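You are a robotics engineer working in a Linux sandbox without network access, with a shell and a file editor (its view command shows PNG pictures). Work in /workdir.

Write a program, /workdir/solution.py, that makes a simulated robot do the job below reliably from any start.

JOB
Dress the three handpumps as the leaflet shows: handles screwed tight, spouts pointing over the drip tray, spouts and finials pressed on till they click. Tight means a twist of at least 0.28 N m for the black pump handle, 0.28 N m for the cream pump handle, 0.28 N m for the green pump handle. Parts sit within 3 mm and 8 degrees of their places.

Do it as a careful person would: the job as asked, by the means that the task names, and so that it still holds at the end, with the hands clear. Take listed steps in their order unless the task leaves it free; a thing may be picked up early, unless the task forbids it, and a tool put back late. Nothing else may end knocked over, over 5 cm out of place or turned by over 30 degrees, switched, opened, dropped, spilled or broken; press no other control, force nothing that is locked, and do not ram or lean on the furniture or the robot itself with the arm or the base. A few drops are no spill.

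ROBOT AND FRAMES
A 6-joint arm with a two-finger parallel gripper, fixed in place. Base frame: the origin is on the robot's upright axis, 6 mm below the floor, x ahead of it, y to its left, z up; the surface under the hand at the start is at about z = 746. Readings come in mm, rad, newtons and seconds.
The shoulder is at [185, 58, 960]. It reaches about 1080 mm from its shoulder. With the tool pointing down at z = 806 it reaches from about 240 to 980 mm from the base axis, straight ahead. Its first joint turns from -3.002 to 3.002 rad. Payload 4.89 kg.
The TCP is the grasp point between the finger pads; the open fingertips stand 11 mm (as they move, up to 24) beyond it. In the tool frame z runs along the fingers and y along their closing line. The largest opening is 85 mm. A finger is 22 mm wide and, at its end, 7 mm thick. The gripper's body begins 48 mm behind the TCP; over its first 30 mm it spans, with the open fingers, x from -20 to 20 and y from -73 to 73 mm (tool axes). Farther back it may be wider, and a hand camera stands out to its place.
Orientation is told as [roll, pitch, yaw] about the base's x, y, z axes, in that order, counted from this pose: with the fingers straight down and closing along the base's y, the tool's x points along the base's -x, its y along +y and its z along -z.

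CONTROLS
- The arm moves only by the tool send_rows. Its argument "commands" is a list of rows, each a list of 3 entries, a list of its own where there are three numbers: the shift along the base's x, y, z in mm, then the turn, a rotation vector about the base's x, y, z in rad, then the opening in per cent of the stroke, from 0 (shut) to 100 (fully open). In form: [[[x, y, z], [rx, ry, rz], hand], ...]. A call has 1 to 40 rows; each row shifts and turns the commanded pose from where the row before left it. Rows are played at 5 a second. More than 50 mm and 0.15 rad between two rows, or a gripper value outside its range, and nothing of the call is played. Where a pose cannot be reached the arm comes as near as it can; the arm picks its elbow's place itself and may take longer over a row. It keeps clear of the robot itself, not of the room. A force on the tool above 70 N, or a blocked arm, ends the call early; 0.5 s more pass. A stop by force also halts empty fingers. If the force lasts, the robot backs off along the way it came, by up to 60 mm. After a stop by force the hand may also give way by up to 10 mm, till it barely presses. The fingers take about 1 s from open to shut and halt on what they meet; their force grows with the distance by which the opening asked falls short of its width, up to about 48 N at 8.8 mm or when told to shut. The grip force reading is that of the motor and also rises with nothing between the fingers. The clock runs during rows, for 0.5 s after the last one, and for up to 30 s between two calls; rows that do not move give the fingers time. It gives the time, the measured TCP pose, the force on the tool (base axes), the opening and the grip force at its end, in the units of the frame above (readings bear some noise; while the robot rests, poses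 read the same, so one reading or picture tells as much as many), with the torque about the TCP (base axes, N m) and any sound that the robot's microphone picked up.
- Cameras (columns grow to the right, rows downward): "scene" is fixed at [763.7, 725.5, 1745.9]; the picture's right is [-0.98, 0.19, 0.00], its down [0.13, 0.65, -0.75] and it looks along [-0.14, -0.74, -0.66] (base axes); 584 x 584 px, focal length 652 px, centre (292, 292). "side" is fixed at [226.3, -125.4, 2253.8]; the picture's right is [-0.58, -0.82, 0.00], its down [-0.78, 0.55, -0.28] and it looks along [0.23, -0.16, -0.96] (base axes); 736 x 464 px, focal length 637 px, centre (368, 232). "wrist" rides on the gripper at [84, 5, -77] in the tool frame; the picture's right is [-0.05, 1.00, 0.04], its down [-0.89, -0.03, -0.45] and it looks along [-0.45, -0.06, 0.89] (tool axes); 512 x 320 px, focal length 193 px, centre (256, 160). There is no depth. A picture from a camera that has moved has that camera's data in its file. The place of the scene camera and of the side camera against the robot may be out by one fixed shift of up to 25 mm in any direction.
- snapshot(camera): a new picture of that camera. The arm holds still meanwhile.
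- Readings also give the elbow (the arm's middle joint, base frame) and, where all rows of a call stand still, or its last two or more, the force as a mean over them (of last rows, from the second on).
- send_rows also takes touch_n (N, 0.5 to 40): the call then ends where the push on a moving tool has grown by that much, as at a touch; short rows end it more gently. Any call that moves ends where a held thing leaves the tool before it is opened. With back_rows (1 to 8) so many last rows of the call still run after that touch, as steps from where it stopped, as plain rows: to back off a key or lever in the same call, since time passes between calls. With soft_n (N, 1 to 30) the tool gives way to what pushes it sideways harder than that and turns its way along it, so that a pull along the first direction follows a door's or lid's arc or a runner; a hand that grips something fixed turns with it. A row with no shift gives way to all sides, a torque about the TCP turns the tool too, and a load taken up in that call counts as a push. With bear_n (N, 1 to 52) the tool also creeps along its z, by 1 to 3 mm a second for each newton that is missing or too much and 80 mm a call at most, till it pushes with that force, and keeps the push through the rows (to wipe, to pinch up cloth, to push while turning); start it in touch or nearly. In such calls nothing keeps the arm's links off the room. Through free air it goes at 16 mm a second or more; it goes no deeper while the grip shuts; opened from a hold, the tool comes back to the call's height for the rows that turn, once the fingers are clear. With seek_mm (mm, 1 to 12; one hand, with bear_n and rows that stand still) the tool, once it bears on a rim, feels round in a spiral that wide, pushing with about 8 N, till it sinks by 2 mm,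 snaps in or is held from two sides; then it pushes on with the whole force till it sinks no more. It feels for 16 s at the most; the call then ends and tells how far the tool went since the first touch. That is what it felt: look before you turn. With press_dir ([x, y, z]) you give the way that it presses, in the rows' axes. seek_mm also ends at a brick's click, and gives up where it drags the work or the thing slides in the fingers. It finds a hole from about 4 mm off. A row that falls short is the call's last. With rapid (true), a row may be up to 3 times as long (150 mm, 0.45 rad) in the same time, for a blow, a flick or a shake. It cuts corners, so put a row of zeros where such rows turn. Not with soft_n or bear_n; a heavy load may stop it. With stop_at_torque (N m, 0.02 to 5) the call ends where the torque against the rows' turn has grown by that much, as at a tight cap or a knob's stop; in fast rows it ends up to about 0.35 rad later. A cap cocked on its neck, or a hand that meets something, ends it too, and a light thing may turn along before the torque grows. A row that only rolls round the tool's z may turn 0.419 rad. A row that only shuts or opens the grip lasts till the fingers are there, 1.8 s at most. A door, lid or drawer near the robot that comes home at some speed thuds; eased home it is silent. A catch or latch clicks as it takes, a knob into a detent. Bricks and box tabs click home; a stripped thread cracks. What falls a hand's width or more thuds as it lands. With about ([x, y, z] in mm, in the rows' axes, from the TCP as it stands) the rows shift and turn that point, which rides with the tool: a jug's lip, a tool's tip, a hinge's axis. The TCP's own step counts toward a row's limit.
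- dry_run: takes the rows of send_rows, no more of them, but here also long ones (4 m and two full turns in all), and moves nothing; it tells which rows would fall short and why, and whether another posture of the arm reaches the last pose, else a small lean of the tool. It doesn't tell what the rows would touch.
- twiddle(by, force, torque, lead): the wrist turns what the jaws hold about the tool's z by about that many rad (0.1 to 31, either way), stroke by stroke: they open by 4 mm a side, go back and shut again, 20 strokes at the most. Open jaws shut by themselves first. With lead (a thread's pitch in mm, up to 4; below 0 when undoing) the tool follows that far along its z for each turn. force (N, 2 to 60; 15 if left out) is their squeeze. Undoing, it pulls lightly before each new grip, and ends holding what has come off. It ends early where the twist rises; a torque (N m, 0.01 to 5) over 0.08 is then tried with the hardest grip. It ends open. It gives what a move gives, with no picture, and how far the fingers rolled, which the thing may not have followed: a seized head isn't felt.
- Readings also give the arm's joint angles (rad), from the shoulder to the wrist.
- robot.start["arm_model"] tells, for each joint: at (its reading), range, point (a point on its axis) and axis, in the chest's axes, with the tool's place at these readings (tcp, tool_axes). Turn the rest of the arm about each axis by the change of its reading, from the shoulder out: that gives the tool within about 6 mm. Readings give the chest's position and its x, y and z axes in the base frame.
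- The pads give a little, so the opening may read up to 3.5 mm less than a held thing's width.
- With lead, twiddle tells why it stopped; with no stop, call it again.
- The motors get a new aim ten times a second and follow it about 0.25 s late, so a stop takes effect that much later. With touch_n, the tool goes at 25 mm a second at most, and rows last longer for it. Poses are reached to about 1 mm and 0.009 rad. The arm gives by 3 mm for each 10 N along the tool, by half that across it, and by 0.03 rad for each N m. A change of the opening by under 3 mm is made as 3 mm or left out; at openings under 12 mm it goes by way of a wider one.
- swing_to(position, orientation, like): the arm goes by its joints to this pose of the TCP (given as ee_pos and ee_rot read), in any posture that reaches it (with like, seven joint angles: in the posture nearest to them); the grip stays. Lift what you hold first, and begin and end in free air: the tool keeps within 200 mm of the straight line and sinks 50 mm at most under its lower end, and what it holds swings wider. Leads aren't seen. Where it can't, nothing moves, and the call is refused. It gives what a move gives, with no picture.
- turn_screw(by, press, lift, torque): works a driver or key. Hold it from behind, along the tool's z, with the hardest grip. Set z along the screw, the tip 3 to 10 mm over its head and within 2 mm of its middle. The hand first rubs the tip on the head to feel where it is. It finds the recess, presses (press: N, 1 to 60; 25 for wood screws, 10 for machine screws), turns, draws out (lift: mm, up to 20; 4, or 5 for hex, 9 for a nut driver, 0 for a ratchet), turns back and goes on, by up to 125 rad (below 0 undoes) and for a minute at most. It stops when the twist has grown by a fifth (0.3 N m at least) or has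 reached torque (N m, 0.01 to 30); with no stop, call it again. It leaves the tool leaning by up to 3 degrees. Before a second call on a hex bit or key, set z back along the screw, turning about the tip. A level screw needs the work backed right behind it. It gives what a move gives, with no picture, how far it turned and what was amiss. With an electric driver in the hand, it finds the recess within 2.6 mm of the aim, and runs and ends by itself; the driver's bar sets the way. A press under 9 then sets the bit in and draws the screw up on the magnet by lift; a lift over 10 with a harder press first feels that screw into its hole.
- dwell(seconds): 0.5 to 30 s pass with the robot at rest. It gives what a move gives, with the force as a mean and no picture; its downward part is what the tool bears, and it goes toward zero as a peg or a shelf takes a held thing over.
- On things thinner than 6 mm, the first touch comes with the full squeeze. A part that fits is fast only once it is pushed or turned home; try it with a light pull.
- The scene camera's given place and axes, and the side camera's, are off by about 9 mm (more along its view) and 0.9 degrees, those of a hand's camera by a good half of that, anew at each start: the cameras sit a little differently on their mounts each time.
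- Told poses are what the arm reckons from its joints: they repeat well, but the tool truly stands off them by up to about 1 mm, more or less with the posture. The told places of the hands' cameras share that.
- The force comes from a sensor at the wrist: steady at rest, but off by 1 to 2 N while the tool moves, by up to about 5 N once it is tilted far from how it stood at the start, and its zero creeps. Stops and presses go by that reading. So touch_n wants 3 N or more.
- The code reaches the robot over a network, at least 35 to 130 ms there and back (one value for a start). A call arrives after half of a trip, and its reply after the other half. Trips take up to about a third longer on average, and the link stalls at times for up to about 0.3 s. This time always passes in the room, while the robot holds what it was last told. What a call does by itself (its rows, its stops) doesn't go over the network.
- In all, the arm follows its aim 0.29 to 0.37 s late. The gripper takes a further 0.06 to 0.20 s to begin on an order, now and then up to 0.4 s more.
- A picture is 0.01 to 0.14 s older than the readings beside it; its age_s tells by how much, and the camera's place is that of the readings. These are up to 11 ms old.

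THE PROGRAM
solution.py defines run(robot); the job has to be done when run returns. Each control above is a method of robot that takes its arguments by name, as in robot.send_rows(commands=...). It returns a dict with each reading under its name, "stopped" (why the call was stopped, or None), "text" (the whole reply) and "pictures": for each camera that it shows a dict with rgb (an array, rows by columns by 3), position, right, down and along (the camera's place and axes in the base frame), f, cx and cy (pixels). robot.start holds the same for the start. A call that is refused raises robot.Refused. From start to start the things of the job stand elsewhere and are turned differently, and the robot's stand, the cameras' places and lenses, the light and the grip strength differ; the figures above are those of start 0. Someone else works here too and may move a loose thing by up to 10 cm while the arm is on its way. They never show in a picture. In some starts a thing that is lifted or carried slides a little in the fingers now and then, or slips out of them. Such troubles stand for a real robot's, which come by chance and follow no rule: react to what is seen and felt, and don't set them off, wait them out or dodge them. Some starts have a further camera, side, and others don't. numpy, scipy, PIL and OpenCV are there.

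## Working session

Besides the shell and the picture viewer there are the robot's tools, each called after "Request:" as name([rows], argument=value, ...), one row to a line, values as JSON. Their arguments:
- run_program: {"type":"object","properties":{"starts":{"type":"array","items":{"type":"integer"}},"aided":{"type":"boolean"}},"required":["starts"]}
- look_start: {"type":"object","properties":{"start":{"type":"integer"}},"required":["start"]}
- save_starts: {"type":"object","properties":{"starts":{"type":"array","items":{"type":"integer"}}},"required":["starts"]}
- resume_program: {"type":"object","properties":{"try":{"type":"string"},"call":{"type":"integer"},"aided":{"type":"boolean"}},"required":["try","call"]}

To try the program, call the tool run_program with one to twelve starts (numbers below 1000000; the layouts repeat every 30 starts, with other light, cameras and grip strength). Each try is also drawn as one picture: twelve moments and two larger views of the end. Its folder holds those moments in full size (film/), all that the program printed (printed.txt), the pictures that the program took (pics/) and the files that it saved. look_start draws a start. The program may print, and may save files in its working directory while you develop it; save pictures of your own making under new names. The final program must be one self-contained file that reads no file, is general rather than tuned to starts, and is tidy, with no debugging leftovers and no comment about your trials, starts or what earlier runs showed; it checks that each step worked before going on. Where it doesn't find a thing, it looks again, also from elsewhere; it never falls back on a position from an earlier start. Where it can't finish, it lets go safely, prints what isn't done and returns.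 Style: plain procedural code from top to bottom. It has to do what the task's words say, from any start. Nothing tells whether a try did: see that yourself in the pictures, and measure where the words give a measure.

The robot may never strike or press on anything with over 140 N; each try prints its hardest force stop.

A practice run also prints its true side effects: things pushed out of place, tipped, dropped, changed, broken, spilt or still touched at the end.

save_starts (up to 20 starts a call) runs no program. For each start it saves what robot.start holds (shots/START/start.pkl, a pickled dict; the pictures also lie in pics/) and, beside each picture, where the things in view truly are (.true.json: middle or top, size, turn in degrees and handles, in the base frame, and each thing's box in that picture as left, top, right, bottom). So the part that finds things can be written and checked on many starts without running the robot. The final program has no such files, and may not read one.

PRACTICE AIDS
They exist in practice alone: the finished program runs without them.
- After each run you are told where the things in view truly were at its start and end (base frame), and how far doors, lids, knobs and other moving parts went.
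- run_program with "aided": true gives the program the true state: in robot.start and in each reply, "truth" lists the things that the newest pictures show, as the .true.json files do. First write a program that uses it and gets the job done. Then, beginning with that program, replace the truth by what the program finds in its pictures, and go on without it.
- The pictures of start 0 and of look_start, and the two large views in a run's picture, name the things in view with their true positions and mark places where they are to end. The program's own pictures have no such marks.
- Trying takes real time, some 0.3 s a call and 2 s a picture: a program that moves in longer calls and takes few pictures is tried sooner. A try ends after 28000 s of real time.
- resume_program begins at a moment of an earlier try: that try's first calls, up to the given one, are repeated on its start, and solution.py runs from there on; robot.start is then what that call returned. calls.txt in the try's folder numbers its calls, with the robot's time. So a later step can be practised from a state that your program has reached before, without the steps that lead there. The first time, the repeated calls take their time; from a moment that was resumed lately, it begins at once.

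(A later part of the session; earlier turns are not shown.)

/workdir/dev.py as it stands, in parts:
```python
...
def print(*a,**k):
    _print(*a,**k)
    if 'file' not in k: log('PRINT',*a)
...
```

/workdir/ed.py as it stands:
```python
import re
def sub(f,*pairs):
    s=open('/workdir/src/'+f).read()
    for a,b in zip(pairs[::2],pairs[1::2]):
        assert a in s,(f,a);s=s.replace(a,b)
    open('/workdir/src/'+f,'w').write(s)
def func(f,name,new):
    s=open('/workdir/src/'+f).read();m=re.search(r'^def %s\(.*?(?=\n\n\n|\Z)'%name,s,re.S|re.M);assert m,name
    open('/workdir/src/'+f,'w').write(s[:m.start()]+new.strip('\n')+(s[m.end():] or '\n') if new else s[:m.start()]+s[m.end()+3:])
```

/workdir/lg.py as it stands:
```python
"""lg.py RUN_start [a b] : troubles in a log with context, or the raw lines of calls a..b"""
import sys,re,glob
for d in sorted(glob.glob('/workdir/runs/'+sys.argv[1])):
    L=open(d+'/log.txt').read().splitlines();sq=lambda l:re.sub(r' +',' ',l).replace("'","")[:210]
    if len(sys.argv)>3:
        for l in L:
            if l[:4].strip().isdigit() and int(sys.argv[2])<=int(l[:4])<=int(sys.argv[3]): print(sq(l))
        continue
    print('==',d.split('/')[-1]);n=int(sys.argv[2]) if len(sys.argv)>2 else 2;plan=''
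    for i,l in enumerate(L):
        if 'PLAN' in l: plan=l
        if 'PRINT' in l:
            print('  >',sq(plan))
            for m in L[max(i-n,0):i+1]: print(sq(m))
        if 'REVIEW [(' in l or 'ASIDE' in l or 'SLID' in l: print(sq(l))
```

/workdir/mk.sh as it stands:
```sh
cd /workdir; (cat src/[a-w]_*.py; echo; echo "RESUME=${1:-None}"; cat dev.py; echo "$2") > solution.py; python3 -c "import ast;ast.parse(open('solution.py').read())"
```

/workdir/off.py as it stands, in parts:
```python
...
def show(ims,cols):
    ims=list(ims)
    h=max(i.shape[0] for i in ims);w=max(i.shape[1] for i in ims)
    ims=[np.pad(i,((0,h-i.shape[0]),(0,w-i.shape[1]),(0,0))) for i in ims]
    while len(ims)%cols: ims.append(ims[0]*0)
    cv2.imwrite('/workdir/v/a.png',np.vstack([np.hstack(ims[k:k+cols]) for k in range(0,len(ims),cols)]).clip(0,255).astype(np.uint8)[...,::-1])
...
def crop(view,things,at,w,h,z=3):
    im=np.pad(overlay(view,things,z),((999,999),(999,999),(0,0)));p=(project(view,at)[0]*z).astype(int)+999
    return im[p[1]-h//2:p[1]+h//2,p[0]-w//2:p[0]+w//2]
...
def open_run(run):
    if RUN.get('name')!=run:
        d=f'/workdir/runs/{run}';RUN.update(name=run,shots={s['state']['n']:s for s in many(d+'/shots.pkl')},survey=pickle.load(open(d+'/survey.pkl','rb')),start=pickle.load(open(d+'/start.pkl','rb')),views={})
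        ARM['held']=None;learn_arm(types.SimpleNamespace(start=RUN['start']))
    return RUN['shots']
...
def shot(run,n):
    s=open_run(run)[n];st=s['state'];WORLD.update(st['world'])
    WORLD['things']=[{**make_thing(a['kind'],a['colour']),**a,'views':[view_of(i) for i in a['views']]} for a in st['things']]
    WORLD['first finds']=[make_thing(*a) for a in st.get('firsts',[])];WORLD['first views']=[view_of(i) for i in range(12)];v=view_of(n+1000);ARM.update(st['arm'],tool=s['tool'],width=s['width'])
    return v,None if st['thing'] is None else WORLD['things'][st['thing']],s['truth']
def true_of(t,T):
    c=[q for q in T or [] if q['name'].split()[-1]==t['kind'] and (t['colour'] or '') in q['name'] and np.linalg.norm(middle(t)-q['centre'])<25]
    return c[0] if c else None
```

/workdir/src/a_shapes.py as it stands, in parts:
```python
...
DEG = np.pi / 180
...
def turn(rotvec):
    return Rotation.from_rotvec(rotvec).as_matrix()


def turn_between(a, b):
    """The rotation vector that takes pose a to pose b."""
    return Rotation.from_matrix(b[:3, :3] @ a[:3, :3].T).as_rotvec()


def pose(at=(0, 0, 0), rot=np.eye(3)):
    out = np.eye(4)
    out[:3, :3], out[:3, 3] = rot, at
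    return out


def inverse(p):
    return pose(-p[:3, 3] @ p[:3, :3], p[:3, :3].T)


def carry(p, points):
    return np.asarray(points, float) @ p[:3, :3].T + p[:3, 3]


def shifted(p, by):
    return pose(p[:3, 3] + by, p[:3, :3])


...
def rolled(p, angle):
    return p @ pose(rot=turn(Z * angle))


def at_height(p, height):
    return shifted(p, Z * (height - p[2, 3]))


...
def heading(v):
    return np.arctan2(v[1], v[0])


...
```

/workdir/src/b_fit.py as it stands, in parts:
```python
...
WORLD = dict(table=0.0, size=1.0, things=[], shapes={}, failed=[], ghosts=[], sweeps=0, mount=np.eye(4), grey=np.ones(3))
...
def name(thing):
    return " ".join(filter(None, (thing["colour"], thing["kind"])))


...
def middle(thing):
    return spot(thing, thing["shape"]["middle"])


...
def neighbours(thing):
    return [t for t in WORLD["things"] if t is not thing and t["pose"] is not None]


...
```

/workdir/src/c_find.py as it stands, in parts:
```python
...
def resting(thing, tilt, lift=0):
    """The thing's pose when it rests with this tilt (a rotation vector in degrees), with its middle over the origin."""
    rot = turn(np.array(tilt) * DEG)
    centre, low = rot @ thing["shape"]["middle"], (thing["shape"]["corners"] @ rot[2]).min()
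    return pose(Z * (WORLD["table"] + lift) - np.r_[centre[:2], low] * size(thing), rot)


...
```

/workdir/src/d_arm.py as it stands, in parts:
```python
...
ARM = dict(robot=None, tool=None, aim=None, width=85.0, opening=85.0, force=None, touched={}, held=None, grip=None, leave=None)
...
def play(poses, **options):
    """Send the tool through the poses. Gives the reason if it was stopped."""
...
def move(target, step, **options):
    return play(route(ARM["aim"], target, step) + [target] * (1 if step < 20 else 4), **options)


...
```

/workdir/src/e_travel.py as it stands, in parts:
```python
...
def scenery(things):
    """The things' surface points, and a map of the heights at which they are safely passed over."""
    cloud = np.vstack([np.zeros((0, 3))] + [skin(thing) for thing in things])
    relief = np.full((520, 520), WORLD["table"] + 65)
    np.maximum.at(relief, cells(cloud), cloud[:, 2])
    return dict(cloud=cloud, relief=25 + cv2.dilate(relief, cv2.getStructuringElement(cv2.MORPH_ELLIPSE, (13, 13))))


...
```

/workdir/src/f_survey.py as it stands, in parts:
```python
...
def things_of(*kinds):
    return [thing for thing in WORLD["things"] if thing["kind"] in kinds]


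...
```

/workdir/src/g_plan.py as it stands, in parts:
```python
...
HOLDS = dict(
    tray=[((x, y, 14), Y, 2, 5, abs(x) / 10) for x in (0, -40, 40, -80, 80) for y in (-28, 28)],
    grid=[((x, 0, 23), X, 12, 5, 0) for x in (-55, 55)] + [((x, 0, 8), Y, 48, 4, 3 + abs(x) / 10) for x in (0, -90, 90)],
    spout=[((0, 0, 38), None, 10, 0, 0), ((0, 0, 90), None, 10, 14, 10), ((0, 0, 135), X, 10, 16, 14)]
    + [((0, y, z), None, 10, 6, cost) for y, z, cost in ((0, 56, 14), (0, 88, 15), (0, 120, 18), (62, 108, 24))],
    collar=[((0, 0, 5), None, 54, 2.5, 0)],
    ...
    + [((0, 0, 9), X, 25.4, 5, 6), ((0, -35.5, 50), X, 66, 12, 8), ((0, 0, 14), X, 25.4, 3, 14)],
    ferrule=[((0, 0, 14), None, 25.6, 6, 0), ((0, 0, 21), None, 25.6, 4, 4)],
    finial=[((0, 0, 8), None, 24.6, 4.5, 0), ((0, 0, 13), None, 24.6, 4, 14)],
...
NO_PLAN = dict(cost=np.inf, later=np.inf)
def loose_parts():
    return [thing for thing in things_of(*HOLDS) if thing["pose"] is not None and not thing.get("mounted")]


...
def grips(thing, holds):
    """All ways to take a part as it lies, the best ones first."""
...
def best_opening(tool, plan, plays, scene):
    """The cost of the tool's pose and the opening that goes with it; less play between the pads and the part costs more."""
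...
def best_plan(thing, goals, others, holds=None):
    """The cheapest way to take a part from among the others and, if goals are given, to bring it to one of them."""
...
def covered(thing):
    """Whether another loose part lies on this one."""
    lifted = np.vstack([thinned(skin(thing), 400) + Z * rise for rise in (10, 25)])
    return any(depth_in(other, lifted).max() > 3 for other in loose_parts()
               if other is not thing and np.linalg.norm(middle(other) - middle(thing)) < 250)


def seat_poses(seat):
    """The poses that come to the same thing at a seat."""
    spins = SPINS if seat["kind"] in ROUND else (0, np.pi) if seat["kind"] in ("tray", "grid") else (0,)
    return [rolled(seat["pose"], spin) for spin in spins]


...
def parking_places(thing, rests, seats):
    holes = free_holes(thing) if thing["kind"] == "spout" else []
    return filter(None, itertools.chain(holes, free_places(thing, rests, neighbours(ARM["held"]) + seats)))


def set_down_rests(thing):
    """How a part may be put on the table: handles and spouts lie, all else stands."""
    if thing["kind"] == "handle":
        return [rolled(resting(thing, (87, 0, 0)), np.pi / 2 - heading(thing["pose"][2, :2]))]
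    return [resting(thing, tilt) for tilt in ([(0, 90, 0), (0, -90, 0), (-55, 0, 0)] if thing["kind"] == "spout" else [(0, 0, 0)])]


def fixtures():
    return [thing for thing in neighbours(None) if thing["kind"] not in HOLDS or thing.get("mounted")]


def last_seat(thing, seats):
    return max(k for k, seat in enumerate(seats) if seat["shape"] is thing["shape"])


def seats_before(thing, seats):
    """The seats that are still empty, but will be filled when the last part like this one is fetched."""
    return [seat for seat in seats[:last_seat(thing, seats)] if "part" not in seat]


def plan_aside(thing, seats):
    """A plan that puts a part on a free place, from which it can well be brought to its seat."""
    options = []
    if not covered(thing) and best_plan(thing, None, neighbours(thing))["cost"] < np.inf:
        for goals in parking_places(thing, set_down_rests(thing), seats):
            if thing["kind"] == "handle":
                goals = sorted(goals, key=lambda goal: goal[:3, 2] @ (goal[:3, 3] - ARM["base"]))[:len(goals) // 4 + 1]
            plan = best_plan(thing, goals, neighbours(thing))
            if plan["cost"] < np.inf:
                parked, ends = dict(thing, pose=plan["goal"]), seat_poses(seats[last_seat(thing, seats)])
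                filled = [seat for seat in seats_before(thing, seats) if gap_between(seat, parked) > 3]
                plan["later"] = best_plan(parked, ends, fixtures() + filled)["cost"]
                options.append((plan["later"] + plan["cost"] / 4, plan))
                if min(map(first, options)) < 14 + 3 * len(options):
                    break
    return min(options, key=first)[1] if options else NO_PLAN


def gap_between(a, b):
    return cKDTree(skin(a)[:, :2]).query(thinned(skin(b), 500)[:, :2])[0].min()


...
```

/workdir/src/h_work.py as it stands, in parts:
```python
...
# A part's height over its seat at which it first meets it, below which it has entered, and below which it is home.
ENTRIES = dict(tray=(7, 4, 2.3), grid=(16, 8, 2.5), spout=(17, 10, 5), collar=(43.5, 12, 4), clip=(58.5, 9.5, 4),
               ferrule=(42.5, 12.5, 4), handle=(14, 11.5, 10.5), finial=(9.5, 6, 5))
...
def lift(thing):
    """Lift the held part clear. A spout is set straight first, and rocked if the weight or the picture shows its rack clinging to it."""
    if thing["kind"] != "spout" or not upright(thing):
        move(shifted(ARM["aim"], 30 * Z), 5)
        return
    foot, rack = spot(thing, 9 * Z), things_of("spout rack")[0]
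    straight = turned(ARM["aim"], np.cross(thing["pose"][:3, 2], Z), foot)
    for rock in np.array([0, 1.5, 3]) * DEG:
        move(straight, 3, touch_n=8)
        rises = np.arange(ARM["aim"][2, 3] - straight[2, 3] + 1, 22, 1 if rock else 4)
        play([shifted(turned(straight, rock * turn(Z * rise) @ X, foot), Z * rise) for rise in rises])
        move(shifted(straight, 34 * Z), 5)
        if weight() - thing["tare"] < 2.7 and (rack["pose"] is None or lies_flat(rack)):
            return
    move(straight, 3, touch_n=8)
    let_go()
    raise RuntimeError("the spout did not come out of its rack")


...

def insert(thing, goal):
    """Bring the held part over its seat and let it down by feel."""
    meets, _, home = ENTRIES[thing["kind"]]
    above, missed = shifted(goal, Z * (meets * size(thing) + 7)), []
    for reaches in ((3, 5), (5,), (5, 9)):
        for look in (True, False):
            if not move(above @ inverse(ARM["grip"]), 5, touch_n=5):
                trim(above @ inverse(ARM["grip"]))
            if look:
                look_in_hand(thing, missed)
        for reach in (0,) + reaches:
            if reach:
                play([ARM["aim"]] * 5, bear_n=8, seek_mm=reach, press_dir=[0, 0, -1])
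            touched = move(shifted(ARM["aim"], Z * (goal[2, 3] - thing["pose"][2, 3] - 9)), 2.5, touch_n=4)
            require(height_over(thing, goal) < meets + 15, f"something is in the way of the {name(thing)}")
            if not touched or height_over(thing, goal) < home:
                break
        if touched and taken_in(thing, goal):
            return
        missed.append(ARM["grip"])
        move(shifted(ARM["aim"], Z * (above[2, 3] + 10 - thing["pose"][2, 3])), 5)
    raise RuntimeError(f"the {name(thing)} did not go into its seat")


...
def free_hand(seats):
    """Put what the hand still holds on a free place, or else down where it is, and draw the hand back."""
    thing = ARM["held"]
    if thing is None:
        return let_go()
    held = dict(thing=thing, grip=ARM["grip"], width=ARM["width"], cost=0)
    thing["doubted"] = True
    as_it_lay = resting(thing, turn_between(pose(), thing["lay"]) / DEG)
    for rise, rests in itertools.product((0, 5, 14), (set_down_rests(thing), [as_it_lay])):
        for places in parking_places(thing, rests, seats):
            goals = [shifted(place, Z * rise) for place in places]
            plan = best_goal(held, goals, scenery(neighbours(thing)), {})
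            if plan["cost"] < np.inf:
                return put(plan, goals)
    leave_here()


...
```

```bash
cd /workdir && grep "WALLS tray\|INSERTED tray" runs/035*/log.txt | cut -c10-16,25-90; awk '/FILL tray/,/did not go/' runs/035_start47/log.txt | tail -42 | cut -c1-220 | sed "s/array//; s/stopped in row.*/STOP/; s/  */ /g; s/'press_dir.*-1\]//; s/moved(tool).*edge/edge/"; grep -h WEIGHT runs/035*/log.txt | awk '{printf "%s ",$4}'
```

```text
start31:  86  215.8 WALLS tray [-0.9 -0.4]
start31:  87  216.9 INSERTED tray [-0.   0.1  1.5] [ 0.3  0.5 -0.5]
start36:  85  216.8 WALLS tray [-0.9  0.1]
start36:  86  217.8 INSERTED tray [-0.6 -0.4  1.1] [-0.2  0.6  0.1]
start38:  92  242.6 WALLS tray [-1.2 -0.7]
start38:  93  243.8 INSERTED tray [-1.3 -1.1  2.1] [-0.2  0.2 -0. ]
start46:  73  209.9 WALLS tray [-0.4  0.7]
start46:  74  211.1 INSERTED tray [-0.9  0.2  1.1] [ 0.3  0.2 -0.1]
start47: 103  268.8 INSERTED tray [ 0.5  1.8 23.6] [-0.4 -0.6 -1.3]
start47: 147  353.9 WALLS tray [-1.1 -0.3]
start47: 148  355.0 INSERTED tray [ 0.  -0.1  1.7] [ 0.   0.  -0.1]
start48:  58  157.2 WALLS tray [-1.2  0. ]
start48:  59  158.3 INSERTED tray [-0.4 -0.2  1.9] [-0.   0.4 -0. ]
start50:  55  146.0 WALLS tray [-0.6  0.3]
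start50:  56  147.2 INSERTED tray [-0.5  0.1  1.2] [-0.1 -0.2 -0.3]
start55: 104  266.0 WALLS tray [-0.   0.7]
start55: 105  267.1 INSERTED tray [0.4 0.4 1.2] [ 0.1  0.1 -0. ]
 66 178.6 . twiddle {'seconds': 0.5} p [247.3, -396.9, 770.9] F [-0.5, -0.2, 0.1] T [0.04, -0.09, 0.0] w 20.0 
 67 180.5 . (2, ([0., 0., 0.])) p [247.2, -396.9, 770.9] F [-0.6, -0.2, 0.3] T [0.05, -0.08, -0.02] w 2.9 
 68 182.8 . (8, ([ 0., 0., 30.])) p [247.0, -396.7, 800.8] F [-0.6, -0.5, -2.0] T [0.12, -0.08, 0.0] w 2.9 
 69 184.2 . (3, ([ 0., 0., 60.])) p [246.9, -396.5, 861.6] F [-1.3, 0.1, -1.8] T [0.03, -0.16, -0.01] w 2.9 
 70 190.9 . (30, ([ 280.7, -203.8, -0. ])) p [527.5, -600.8, 860.7] F [-1.2, -0.5, -0.9] T [0.06, -0.21, 0.01] w 2.9 
 71 190.9 SLID tray [-0.1 0.1 6. ] TRUE-est(tool) [-1.5 -0. -0.5] tilt 0/1 yaw 180
 71 190.9 inhand tray edge 0.76 paint 0.90 TRUE-est(tool) [-1.5 -0. -0.5] tilt 0/1 yaw 180
 72 192.2 . (1, ([ 0., 0., 10.])) p [527.4, -600.8, 870.7] F [-0.7, 0.4, -1.8] T [-0.08, -0.15, 0.0] w 2.9 
 73 194.6 . (8, ([ 0.1, -0.3, -3.9])) p [527.6, -601.0, 866.5] F [-1.0, 0.4, -1.3] T [-0.07, -0.18, 0.0] w 2.9 
 74 194.6 inhand tray edge 0.76 paint 0.89 TRUE-est(tool) [-0.8 -0.3 -0.9] tilt 1/0 yaw -180
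 75 198.6 . (15, ([ 0. , -0.1, -69.7])) {'touch_n': 5} p [527.9, -600.7, 796.5] F [-0.1, 0.1, -0.9] T [-0.04, -0.06, 0.02] w 2.9 
 76 198.6 SLID tray [ 0.1 -0.1 -6. ] TRUE-est(tool) [-1.4 0. 5.3] tilt 1/2 yaw 180
 76 198.6 inhand tray edge 0.70 paint 0.81 TRUE-est(tool) [-1.4 0. 5.3] tilt 1/2 yaw 180
 77 200.3 . (3, ([ 0.1, 0. , -5.6])) {'touch_n': 5} p [528.5, -601.4, 791.2] F [-0.6, 0.5, -0.3] T [-0.09, -0.13, 0.01] w 2.9 
 78 201.6 . (2, ([-0.5, 0.7, -0.3])) {'touch_n': 6} p [527.1, -600.7, 790.9] F [-0.5, 0.0, -0.2] T [-0.02, -0.13, 0.02] w 2.9 
 79 202.7 . (2, ([ 0.9, 0. , -0. ])) {'touch_n': 6} p [528.2, -600.4, 790.8] F [-0.8, 0.5, -0.7] T [-0.09, -0.15, 0.01] w 2.9 
 80 204.6 . (11, ([ 0. , 0. , -22.9])) {'touch_n': 4} p [528.1, -600.7, 782.5] F [-1.6, 0.0, 0.2] T [-0.01, -0.24, -0.03] w 2.9 STOP
 81 210.0 . (5, ([0., 0., 0.])) {'bear_n': 8, 'seek_mm': 3, } p [526.8, -598.7, 782.6] F [0.0, -1.6, -0.6] T [0.03, -0.15, 0.02] w 2.9 STOP
 82 211.2 . (7, ([ 0. , 0. , -14.4])) {'touch_n': 4} p [526.9, -598.7, 782.6] F [-0.5, -0.5, 0.2] T [0.04, -0.1, 0.03] w 2.9 STOP
 83 217.8 . (5, ([0., 0., 0.])) {'bear_n': 8, 'seek_mm': 5, } p [529.3, -599.6, 782.5] F [-2.4, 0.0, 0.3] T [0.08, -0.15, 0.01] w 2.9 STOP
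 84 218.9 . (7, ([ 0. , 0. , -14.5])) {'touch_n': 4} p [529.2, -599.5, 782.5] F [-1.6, 0.0, 0.4] T [0.01, -0.21, 0.02] w 2.9 STOP
 85 220.7 . (5, ([ 0. , 0. , 18.5])) p [529.1, -599.5, 800.9] F [-0.7, 0.7, -1.9] T [-0.1, -0.16, -0.01] w 2.9 
 86 222.2 . (4, ([ -1.2, -1.2, -10.1])) {'touch_n': 5} p [528.7, -600.7, 790.5] F [0.0, 0.0, -1.6] T [-0.01, -0.05, 0.0] w 2.9 
 87 223.3 . (2, ([-0.7, 0. , 0.4])) {'touch_n': 6} p [527.6, -601.0, 790.9] F [-0.1, 0.5, -2.4] T [-0.08, -0.06, 0.01] w 2.9 
 88 223.3 inhand tray edge 0.71 paint 0.87 TRUE-est(tool) [-1.5 -0. 4.8] tilt 1/0 yaw 180
 89 224.7 . (2, ([ 0.4, 0.3, -0. ])) {'touch_n': 5} p [527.6, -601.1, 790.5] F [0.1, 0.4, -2.2] T [-0.06, -0.03, 0.0] w 2.9 
 90 225.9 . (2, ([0.4, 0.4, 0.4])) {'touch_n': 6} p [528.2, -600.1, 791.4] F [-0.6, 0.2, -1.8] T [-0.04, -0.13, 0.0] w 2.9 
 91 227.8 . (11, ([ 0. , 0. , -23.4])) {'touch_n': 4} p [528.3, -600.4, 782.5] F [-0.6, 0.1, 0.1] T [0.13, -0.21, 0.02] w 2.9 STOP
 92 233.2 . (5, ([0., 0., 0.])) {'bear_n': 8, 'seek_mm': 5, } p [526.1, -599.5, 782.5] F [0.6, -0.9, -1.7] T [-0.11, -0.1, -0.01] w 2.9 STOP
 93 234.3 . (7, ([ 0. , 0. , -14.3])) {'touch_n': 4} p [526.1, -599.6, 782.4] F [-0.8, 0.3, -0.1] T [-0.05, -0.12, 0.01] w 2.9 STOP
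 94 236.1 . (5, ([ 0. , 0. , 18.8])) p [526.4, -599.6, 801.2] F [-0.2, -0.2, -1.9] T [0.01, -0.08, -0.01] w 2.9 
 95 237.6 . (4, ([ 1.9, -1.1, -10.3])) {'touch_n': 5} p [527.8, -600.9, 790.8] F [-0.4, -0.1, -1.6] T [-0.02, -0.1, 0.01] w 2.9 
 96 237.6 inhand tray edge 0.66 paint 0.82 TRUE-est(tool) [-1.2 0.5 4.5] tilt 0/0 yaw -180
 97 239.1 . (2, ([0.2, 0.2, 0.1])) {'touch_n': 5} p [527.8, -600.9, 790.9] F [-0.4, 0.1, -1.5] T [-0.04, -0.1, 0.0] w 2.9 
 98 240.9 . (11, ([ 0., 0., -23.])) {'touch_n': 4} p [528.4, -600.4, 782.3] F [-1.5, 0.3, -0.4] T [0.02, -0.23, 0.02] w 2.9 STOP
 99 258.2 . (5, ([0., 0., 0.])) {'bear_n': 8, 'seek_mm': 5, } p [527.3, -600.5, 782.4] F [-2.2, 3.7, 6.1] T [0.06, 0.01, 1.35] w 3.1 
 100 259.4 . (7, ([ 0. , 0. , -14.6])) {'touch_n': 4} p [527.3, -600.5, 782.3] F [-0.2, -0.2, -0.2] T [0.03, 0.01, 0.4] w 3.1 STOP
 101 265.8 . (5, ([0., 0., 0.])) {'bear_n': 8, 'seek_mm': 9, } p [527.8, -599.1, 782.5] F [0.0, -0.2, -1.0] T [-0.09, -0.14, 0.2] w 3.1 STOP
 102 267.0 . (7, ([ 0. , 0. , -14.4])) {'touch_n': 4} p [527.9, -599.4, 782.4] F [-0.5, 0.4, 0.1] T [-0.08, -0.09, 0.28] w 3.1 STOP
 103 268.8 . (5, ([ 0. , 0. , 18.7])) p [527.8, -599.1, 800.8] F [-0.6, 0.2, -1.7] T [-0.04, -0.13, 0.0] w 2.9 
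 103 268.8 INSERTED tray [ 0.5 1.8 23.6] [-0.4 -0.6 -1.3]
 103 268.8 PRINT Trouble: the tray did not go into its seat.
0.90 1.30 1.40 1.70 2.30 1.30 0.50 1.10 0.30 1.10 1.20 1.50 2.60 3.10 2.40 2.30 1.00 0.80 0.90 1.30 1.90 0.40 0.80 0.90 1.00 
```

```bash
cd /workdir && export OMP_NUM_THREADS=1 OPENBLAS_NUM_THREADS=1; grep -B6 -A8 "WEIGHT 3.10" runs/035*/log.txt | cut -c10-200 | sed "s/array//; s/stopped in row.*/STOP/; s/  */ /g; s/.log.txt//"; cat > t27.py <<'E'
from off import *
S=open_run('035_start31');n=min(S,key=lambda m:abs(m-521));v,t,T=shot('035_start31',n)
t=[x for x in loose_parts() if x['kind']=='ferrule'][0];P=things_of('plinth')[0]
print(t['pose'],t['score'],true_of(t,T));print('local',carry(inverse(P['pose']),middle(t)),t['pose'][:3,2]@P['pose'][:3,:3])
print([(name(o),round(gap_between(t,o))) for o in neighbours(t) if gap_between(t,o)<150],covered(t))
G=grips(t,HOLDS['ferrule']);print(len(G));sc=scenery(neighbours(t))
import collections
for p in G:
    c=best_opening(p['tool'],p,(9,4.5),sc)
    if c[0]<np.inf: print(p['hold'][0],round(p['cost']),c,p['tool'][:3,2]@t['pose'][:3,2],p['tool'][2,:3])
ims=[]
for m in [m for m in S if 486<m<501][:3]:
    v,_,_=shot('035_start31',m);ims.append(crop(v,WORLD['things'],middle(t),600,500,3))
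show(ims,3)
E
python3 t27.py | head -40
```

```text
start47- 217 507.4 . twiddle {'seconds': 0.5} p [117.0, -822.5, 817.6] F [-0.4, -0.3, 1.7] T [0.14, 0.0, 0.02] w 26.5 
start47- 218 509.4 . (2, ([0., 0., 0.])) p [117.1, -822.3, 817.6] F [1.1, 0.9, 1.2] T [0.18, 0.0, -0.01] w 9.9 
start47- 219 510.5 . (2, ([-1.3, 1. , -0.1])) {'touch_n': 8} p [115.7, -821.6, 817.7] F [0.6, 0.5, 1.8] T [0.25, 0.07, 0.02] w 9.9 
start47- 220 512.4 . (6, ([ 0., 0., 21.])) p [115.8, -821.3, 838.6] F [-0.8, -0.9, -1.9] T [0.14, -0.11, 0.06] w 9.9 
start47- 221 513.9 . (4, ([ 0., 0., 13.])) p [115.7, -821.2, 851.9] F [-0.7, -0.6, -1.3] T [0.14, -0.09, 0.04] w 9.9 
start47- 222 515.0 . twiddle {'seconds': 0.5} p [115.7, -821.1, 851.7] F [-0.9, -0.5, -1.4] T [0.11, -0.11, 0.04] w 9.9 
start47: 222 515.0 WEIGHT 3.10
start47- 223 518.4 . (13, ([ -0. , -0.4, -34.2])) {'touch_n': 8} p [115.8, -821.6, 817.9] F [-0.9, -0.5, 0.5] T [0.2, -0.04, 0.05] w 9.9 
start47- 224 523.3 . (21, ([ 1.2, 0.8, 21. ])) p [117.1, -821.6, 838.8] F [-0.7, -1.3, -0.9] T [0.24, -0.07, 0.06] w 9.9 
start47- 225 524.8 . (4, ([-1.2, -0.8, 13. ])) p [115.7, -821.9, 851.8] F [0.1, -0.9, -0.7] T [0.19, 0.04, 0.01] w 9.9 
start47- 226 525.9 . twiddle {'seconds': 0.5} p [115.8, -822.0, 851.7] F [-0.1, -1.3, -0.7] T [0.25, 0.02, 0.04] w 9.9 
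start47- 226 525.9 WEIGHT 2.40
start47- 228 527.2 . (2, ([ 0. , 0. , 40.6])) p [115.7, -821.9, 892.5] F [-0.9, 0.1, -0.1] T [0.1, -0.07, 0.02] w 9.9 
start47- 229 532.4 . (22, ([337.8, 283.8, -0. ])) p [453.6, -538.6, 891.9] F [0.1, -0.8, -0.3] T [0.19, 0.07, 0.02] w 9.9 
start47- 230 532.4 inhand spout moved(tool) [0. 0. 0.] [0. 0. 0.] edge 0.63 paint 0.64 
[[  -0.82   -0.02   -0.57  708.28]
 [  -0.57    0.03    0.82 -594.7 ]
 [  -0.      1.     -0.04  761.05]
 [   0.      0.      0.      1.  ]] 0.6572096357662072 {'name': 'handle ferrule', 'centre': [700.0, -582.0, 761.0], 'size': [25.0, 25.0, 27.0], 'yaw': 34.0, 'tilt': 90, 'foot_top_z': [744.0, 777.0]}
local [-103.65  205.28   11.51] [-0.07 -1.   -0.04]
[('plinth', 39), ('leaflet', 23), ('tray', 44), ('grid', 49), ('spout', 70), ('spout', 113)] False
356
(0, 0, 21) 7 (np.float64(2.4318431571187147), np.float64(43.014989055395034)) 0.038845443998129246 [ 0.   -0.26 -0.97]
```

View /workdir/v/a.png

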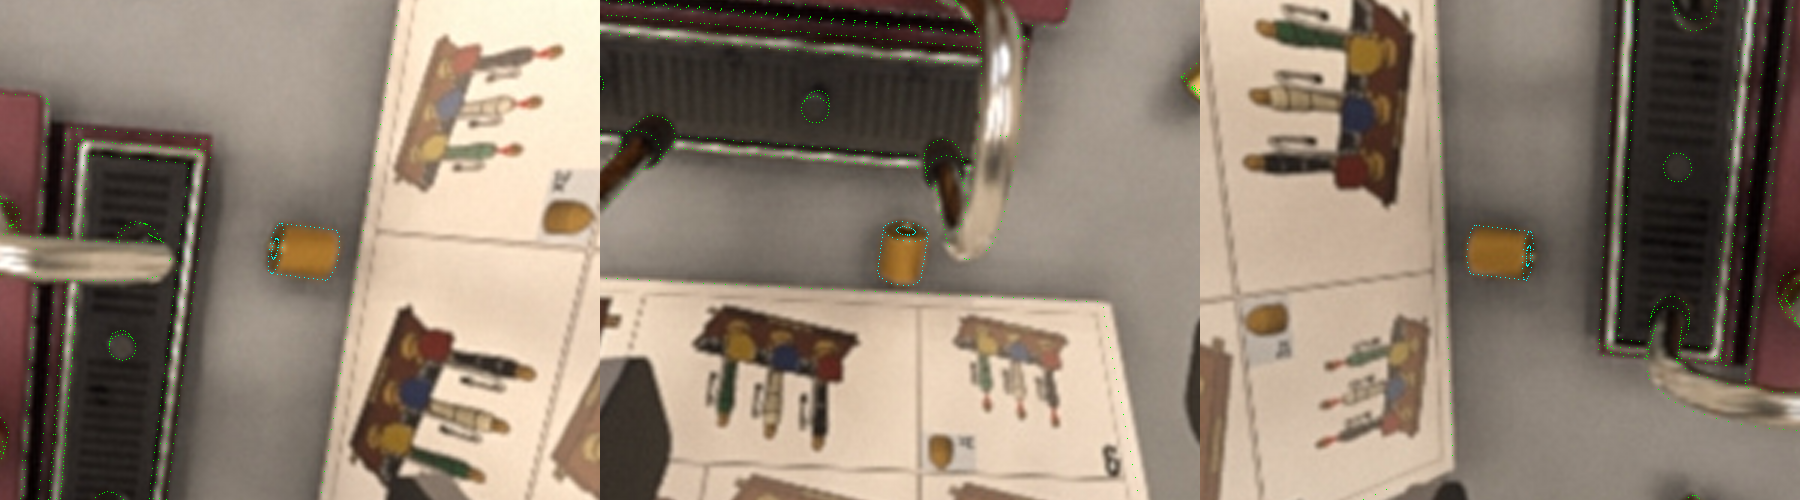

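```bash
cd /workdir && export OMP_NUM_THREADS=1 OPENBLAS_NUM_THREADS=1; cp -r src bak/8; grep -n "set_down_rests" src/*.py *.py | grep -v solution | cut -c1-120; sed -n '/^def resting/,/^def /p' src/c_find.py; cat > e1.py <<'E'
from ed import *
func('g_plan.py','set_down_rests','''def set_down_rests(thing):
    """How a part is best put on the table, where handles and spouts lie and all else stands; failing that, as it lay."""
    as_it_lay = resting(thing, turn_between(pose(), thing["lay" if thing is ARM["held"] else "pose"]) / DEG)
    if thing["kind"] == "handle":
        return [rolled(resting(thing, (87, 0, 0)), np.pi / 2 - heading(thing["pose"][2, :2]))], [as_it_lay]
    tilts = [(0, 90, 0), (0, -90, 0), (-55, 0, 0)] if thing["kind"] == "spout" else [(0, 0, 0)]
    return [resting(thing, tilt) for tilt in tilts], [as_it_lay]
''')
func('g_plan.py','plan_aside','''def plan_aside(thing, seats):
    """A plan that puts a part on a free place, from which it can well be brought to its seat."""
    if covered(thing) or best_plan(thing, None, neighbours(thing))["cost"] == np.inf:
        return NO_PLAN
    options = []
    for rests in set_down_rests(thing):
        for goals in parking_places(thing, rests, seats):
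            if thing["kind"] == "handle":
                goals = sorted(goals, key=lambda goal: goal[:3, 2] @ (goal[:3, 3] - ARM["base"]))[:len(goals) // 4 + 1]
            plan = best_plan(thing, goals, neighbours(thing))
            if plan["cost"] < np.inf:
                parked, ends = dict(thing, pose=plan["goal"]), seat_poses(seats[last_seat(thing, seats)])
                filled = [seat for seat in seats_before(thing, seats) if gap_between(seat, parked) > 3]
                plan["later"] = best_plan(parked, ends, fixtures() + filled)["cost"]
                options.append((plan["later"] + plan["cost"] / 4, plan))
                if min(map(first, options)) < 14 + 3 * len(options):
                    break
        if options:
            return min(options, key=first)[1]
    return NO_PLAN
''')
sub('g_plan.py','((0, 0, 21), None, 25.6, 4, 4)],','((0, 0, 21), None, 25.6, 4, 4), ((0, 0, 14), Z, 27.7, 6, 8)],')
sub('h_work.py','''    as_it_lay = resting(thing, turn_between(pose(), thing["lay"]) / DEG)
    for rise, rests in itertools.product((0, 5, 14), (set_down_rests(thing), [as_it_lay])):''','''    for rise, rests in itertools.product((0, 5, 14), set_down_rests(thing)):''',
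'tray=(7, 4, 2.3)','tray=(7, 12, 2.3)',
'''    for rock in np.array([0, 1.5, 3]) * DEG:''','''    for rock, heavy in ((0, 2.7), (1.5 * DEG, 3.2), (3 * DEG, 4)):''','''- thing["tare"] < 2.7 and''','''- thing["tare"] < heavy and''',
'''def insert(thing, goal):''','''def feel_for_hole(thing, goal, reach):
    """Search round the goal: with a handle, which its thread stops dead, by light taps; with other parts by sliding on the rim."""
    if thing["kind"] != "handle":
        play([ARM["aim"]] * 5, bear_n=8, seek_mm=reach, press_dir=[0, 0, -1])
        return
    centre = at_height(goal @ inverse(ARM["grip"]), ARM["tool"][2, 3] + 3)
    for k in range(1, 4 * reach + 1):
        over = shifted(centre, turn(Z * 2.4 * k) @ X * np.sqrt(k * reach) / 2)
        play([at_height(ARM["aim"], over[2, 3]), over, over])
        move(shifted(over, -10 * Z), 2, touch_n=4)
        if ARM["tool"][2, 3] < over[2, 3] - 6:
            return


def insert(thing, goal):''','''                play([ARM["aim"]] * 5, bear_n=8, seek_mm=reach, press_dir=[0, 0, -1])
            touched''','''                feel_for_hole(thing, goal, reach)
            touched''')
E
python3 e1.py; grep -h "INSERTED.*handle" runs/029*/log.txt runs/03[05]*/log.txt | sed 's/.*handle//; s/[][]/ /g' | awk '{printf "%s ",$3}' | tr ' ' '\n' | sort -n | tr '\n' ' '; python3 lg.py 035_start31 484 487 | cut -c1-120;  sh mk.sh "('035_start31',486,17)" "BIAS.update(handle=[(1.5,1,0,0,0,0),(-2,1,0,0,0,0),(0,-3,0,0,0,0)])"
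```

```text
src/g_plan.py:178:def set_down_rests(thing):
src/g_plan.py:202:        for goals in parking_places(thing, set_down_rests(thing), seats):
src/h_work.py:284:    for rise, rests in itertools.product((0, 5, 14), (set_down_rests(thing), [as_it_lay])):
def resting(thing, tilt, lift=0):
    """The thing's pose when it rests with this tilt (a rotation vector in degrees), with its middle over the origin."""
    rot = turn(np.array(tilt) * DEG)
    centre, low = rot @ thing["shape"]["middle"], (thing["shape"]["corners"] @ rot[2]).min()
    return pose(Z * (WORLD["table"] + lift) - np.r_[centre[:2], low] * size(thing), rot)


def candidates(chart, thing, rest, spins, count):
4.1 4.3 4.4 4.8 4.9 5.3 5.4 5.7 5.7 5.9 5.9 6. 6. 6.1 6.1 6.1 6.2 6.2 6.2 6.3 6.3 6.3 6.4 6.4 6.4 6.5 6.6 6.6 6.6 6.7 6.7 6.7 6.7 6.7 6.7 6.7 6.7 6.8 6.9 6.9 7. 7. 7. 7. 7.1 7.1 7.1 7.2 7.2 7.4 7.5 7.5 7.6 7.6 7.7 7.8 8. 8.2 8.3 8.3 8.4 8.5 8.5 8.6 9. 9.5 9.5 9.6 9.7 9.7 9.9 11.6  484 1119.8 . (2, array([0., 0., 0.])) p [493.1, -489.6, 868.8] F [0.1, 0.3, 0.1] T [-0.05, 0.01, 0.0] w 41.3 
 485 1121.8 . (6, array([ 0., 0., 45.])) p [493.1, -489.6, 914.2] F [-0.4, 0.2, -0.6] T [0.01, -0.03, -0.03] w 41.3 
 486 1121.8 stayed ferrule moved(tool) [0. 0. 0.] [0. 0. 0.] edge 0.63 paint 0.88 TRUE-est(tool) [-0.5 0.9 0.2] tilt 0/0
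 486 1121.8 FILL ferrule (110, 0, 90.8)
 486 1121.8 PLAN False
 486 1121.8 PRINT Trouble: no such part lies where the hand can take it.
 487 1130.5 . (2, array([ 0., 0., 46.])) p [493.0, -489.3, 960.4] F [0.0, 0.0, -0.8] T [0.04, 0.01, 0.0] w 41.3 
```

Request:
resume_program(try="035_start31", call=486, aided=true)

```text
start 31: the program ran to its end; ended at 2115 s after 359 calls; force stops 0; side effects: none; picture: runs/036_start31/film.png
truly, at the start (base frame, mm): drip tray middle [363.0, -362.0, 760.0], turned -119.0 degrees; drip grid middle [314.0, -642.0, 764.0], turned 124.0 degrees; pillar collar middle [784.0, -469.0, 757.0], turned -120.0 degrees; red pump clip middle [180.0, -485.0, 785.0], turned -125.0 degrees; handle ferrule middle [572.0, -335.0, 763.0], turned -13.0 degrees; pillar collar middle [701.0, -320.0, 757.0], turned -163.0 degrees; blue pump clip middle [428.0, -817.0, 785.0], turned -123.0 degrees; handle ferrule middle [880.0, -200.0, 763.0], turned 38.0 degrees; pillar collar middle [904.0, -462.0, 757.0], turned 153.0 degrees; yellow pump clip middle [72.0, -854.0, 785.0], turned 6.0 degrees; handle ferrule middle [722.0, -565.0, 763.0], turned -86.0 degrees; black pump handle middle [685.0, -463.0, 775.0], turned 120.0 degrees; brass finial middle [932.0, -204.0, 763.0], turned -170.0 degrees; swan neck spout middle [152.0, -653.0, 846.0], turned -141.0 degrees; cream pump handle middle [536.0, -227.0, 765.0], turned 179.0 degrees; brass finial middle [652.0, -186.0, 763.0], turned 98.0 degrees
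truly, at the end (base frame, mm): drip tray middle [566.0, -580.0, 765.0], turned -142.0 degrees; drip grid middle [565.0, -579.0, 773.0], turned 38.0 degrees; pillar collar middle [408.0, -554.0, 786.0], turned -96.0 degrees; red pump clip middle [569.0, -411.0, 858.0], turned -142.0 degrees; handle ferrule middle [493.0, -487.0, 851.0], turned 116.0 degrees; pillar collar middle [577.0, -421.0, 786.0], turned -51.0 degrees; blue pump clip middle [485.0, -477.0, 858.0], turned -142.0 degrees; handle ferrule middle [576.0, -420.0, 851.0], turned 2.0 degrees; pillar collar middle [492.0, -486.0, 786.0], turned 116.0 degrees; yellow pump clip middle [401.0, -544.0, 858.0], turned -143.0 degrees; handle ferrule middle [408.0, -553.0, 851.0], turned 76.0 degrees; black pump handle middle [576.0, -420.0, 945.0], turned -126.0 degrees; brass finial middle [932.0, -204.0, 763.0], turned -170.0 degrees; swan neck spout middle [627.0, -485.0, 862.0], turned -142.0 degrees; cream pump handle middle [492.0, -487.0, 945.0], turned 4.0 degrees; brass finial middle [652.0, -186.0, 763.0], turned 98.0 degrees
Trouble: the ferrule slipped out of the fingers.
Trouble: the cream handle slipped out of the fingers.
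Trouble: the green handle slipped out of the fingers.
The three pumps are dressed.
plinth [ 492.1 -486.7  749. ] yaw -141.7 s 0.977 real 920
```

```bash
cd /workdir && grep "PLAN\|PRINT\|INSERTED\|SLID" runs/036_start31/log.txt | cut -c1-150; awk '/BIASED/{n++} n==1' runs/036_start31/log.txt | sed -n '8,/INSERTED/p' | cut -c1-200 | sed "s/array//; s/stopped in row.*/STOP/; s/  */ /g; s/ T \[[^]]*\]//" | head -30
```

```text
 486    0.0 PLAN ferrule ASIDE c12 3/3 hold (0, 0, 14) open 45/43 r 866 cpu 56
 511 1204.1 PLAN ferrule ASIDE c10 58-/31 hold (0, 0, 14) open 43/41 r 625 cpu 28
 520 1249.6 PRINT Trouble: the ferrule slipped out of the fingers.
 529 1270.2 PLAN ferrule seat c21 24/67- hold (0, 0, 21) open 43/33 r 607 cpu 25
 547 1333.6 INSERTED ferrule [-0.  -0.1  3.1] [ 0.1 -0.3  0.2]
 550 1337.2 PLAN black handle seat c12 47-/40 hold (0, 0, 110) open 54/52 r 558 cpu 4
 560 1365.3 PRINT BIASED [1.5 1.  0.  0.  0.  0. ]
 587 1408.3 INSERTED black handle [-2.1 -0.2  7.5] [-0.1 -0.   0. ]
 631 1537.2 PLAN cream handle seat c9 45-/43 hold (0, 0, 110) open 54/52 r 514 cpu 7
 640 1561.8 PRINT BIASED [-2.  1.  0.  0.  0.  0.]
 641 1563.7 PRINT Trouble: the cream handle slipped out of the fingers.
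 650 1584.7 PLAN cream handle seat c11 45-/43 hold (0, 0, 126) open 55/53 r 503 cpu 9
 657 1607.8 PRINT BIASED [ 0. -3.  0.  0.  0.  0.]
 663 1626.7 SLID cream handle [ 1.1  0.1 -0.8] TRUE-est(tool) [ 0.1 -0.4  1.6] tilt 0/1 yaw -0
 675 1644.7 INSERTED cream handle [0.2 0.2 7.7] [0.1 0.1 0. ]
 718 1776.3 PLAN green handle seat c9 45-/44 hold (0, 0, 110) open 54/52 r 748 cpu 8
 730 1806.1 PRINT Trouble: the green handle slipped out of the fingers.
 771 1899.2 PLAN green handle seat c12 47-/40 hold (0, 0, 110) open 54/52 r 779 cpu 7
 793 1965.2 INSERTED green handle [-0.3 -0.3  6.7] [ 0.  -0.2  0.3]
 845 2115.0 PRINT The three pumps are dressed.
 567 1378.9 . (2, ([-0.3, 0.3, -0.4])) {'touch_n': 5} p [569.2, -427.2, 1001.5] F [0.8, -0.7, -1.4] w 35.5 
 568 1380.4 . (13, ([ 0. , 0. , -29.6])) {'touch_n': 4} p [569.4, -426.8, 996.7] F [1.1, -0.2, 0.6] w 35.5 STOP
 569 1381.7 . (3, ([-0.4, 0.3, 3. ])) p [568.9, -426.4, 999.6] F [1.1, -0.3, -1.6] w 35.5 
 570 1383.3 . (7, ([ 0., 0., -10.])) {'touch_n': 4} p [568.8, -426.3, 996.5] F [0.9, -0.7, 0.8] w 35.5 STOP
 571 1384.6 . (3, ([ 1. , -2. , 3.2])) p [570.1, -428.3, 999.9] F [0.7, -0.3, -1.5] w 35.5 
 572 1386.2 . (7, ([ 0., 0., -10.])) {'touch_n': 4} p [569.6, -428.7, 996.6] F [1.2, 0.2, 0.7] w 35.5 STOP
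 573 1387.6 . (3, ([1. , 2.8, 3.1])) p [570.8, -425.7, 999.6] F [-0.1, -0.4, -1.2] w 35.5 
 574 1389.2 . (7, ([ 0., 0., -10.])) {'touch_n': 4} p [571.0, -426.0, 996.5] F [0.9, -0.6, -0.1] w 35.5 STOP
 575 1390.5 . (3, ([-3.1, -1.4, 3.2])) p [567.8, -427.4, 999.3] F [1.2, -0.4, -1.8] w 35.5 
 576 1392.1 . (7, ([ 0., 0., -10.])) {'touch_n': 4} p [567.9, -427.1, 995.5] F [0.5, 0.1, -1.3] w 35.5 STOP
 577 1393.4 . (3, ([ 3.4, -1. , 4.2])) p [571.0, -427.9, 999.3] F [0.9, -0.8, -1.7] w 35.5 
 578 1395.0 . (7, ([ 0., 0., -10.])) {'touch_n': 4} p [571.0, -428.1, 996.4] F [1.0, -0.5, 0.4] w 35.5 STOP
 579 1396.3 . (3, ([-1.9, 3.1, 3.3])) p [568.9, -425.4, 999.4] F [1.5, -0.1, -1.8] w 35.5 
 580 1397.9 . (7, ([ 0., 0., -10.])) {'touch_n': 4} p [569.3, -425.0, 996.5] F [1.1, -0.9, 0.5] w 35.5 STOP
 581 1399.2 . (3, ([-0.7, -4.1, 3.2])) p [568.1, -429.0, 999.3] F [1.1, -0.5, -1.6] w 35.5 
 582 1400.8 . (7, ([ 0., 0., -10.])) {'touch_n': 4} p [567.7, -429.0, 995.3] F [-0.4, -0.5, -1.0] w 35.5 STOP
 583 1402.2 . (3, ([4.2, 2.8, 4.4])) p [573.0, -426.7, 999.6] F [0.3, -0.1, -2.0] w 35.5 
 584 1403.7 . (7, ([ 0., 0., -10.])) {'touch_n': 4} p [573.1, -426.5, 996.5] F [1.3, -0.2, 0.1] w 35.5 STOP
 585 1405.0 . (3, ([-5.9, 0.4, 3.2])) p [566.4, -426.4, 999.6] F [0.8, -0.6, -1.3] w 35.5 
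 586 1407.2 . (7, ([ 0., 0., -10.])) {'touch_n': 4} p [566.9, -426.3, 989.8] F [0.9, 0.2, -1.1] w 35.5 
 587 1408.3 . (9, ([ 0. , 0. , -17.9])) {'touch_n': 4} p [567.5, -427.0, 988.4] F [3.1, -2.1, -3.0] w 35.2 STOP
 587 1408.3 INSERTED black handle [-2.1 -0.2 7.5] [-0.1 -0. 0. ]
```

```bash
cd /workdir && cat > e1.py <<'E'
from ed import *
sub('h_work.py','''        play([at_height(ARM["aim"], over[2, 3]), over, over])
        move(shifted(over, -10 * Z), 2, touch_n=4)
''','''        if play([at_height(ARM["aim"], over[2, 3]), over, over], touch_n=8):
            return
        move(shifted(over, -10 * Z), 2, touch_n=9)
''')
E
python3 e1.py; sh mk.sh
```

```text
(no output)
```

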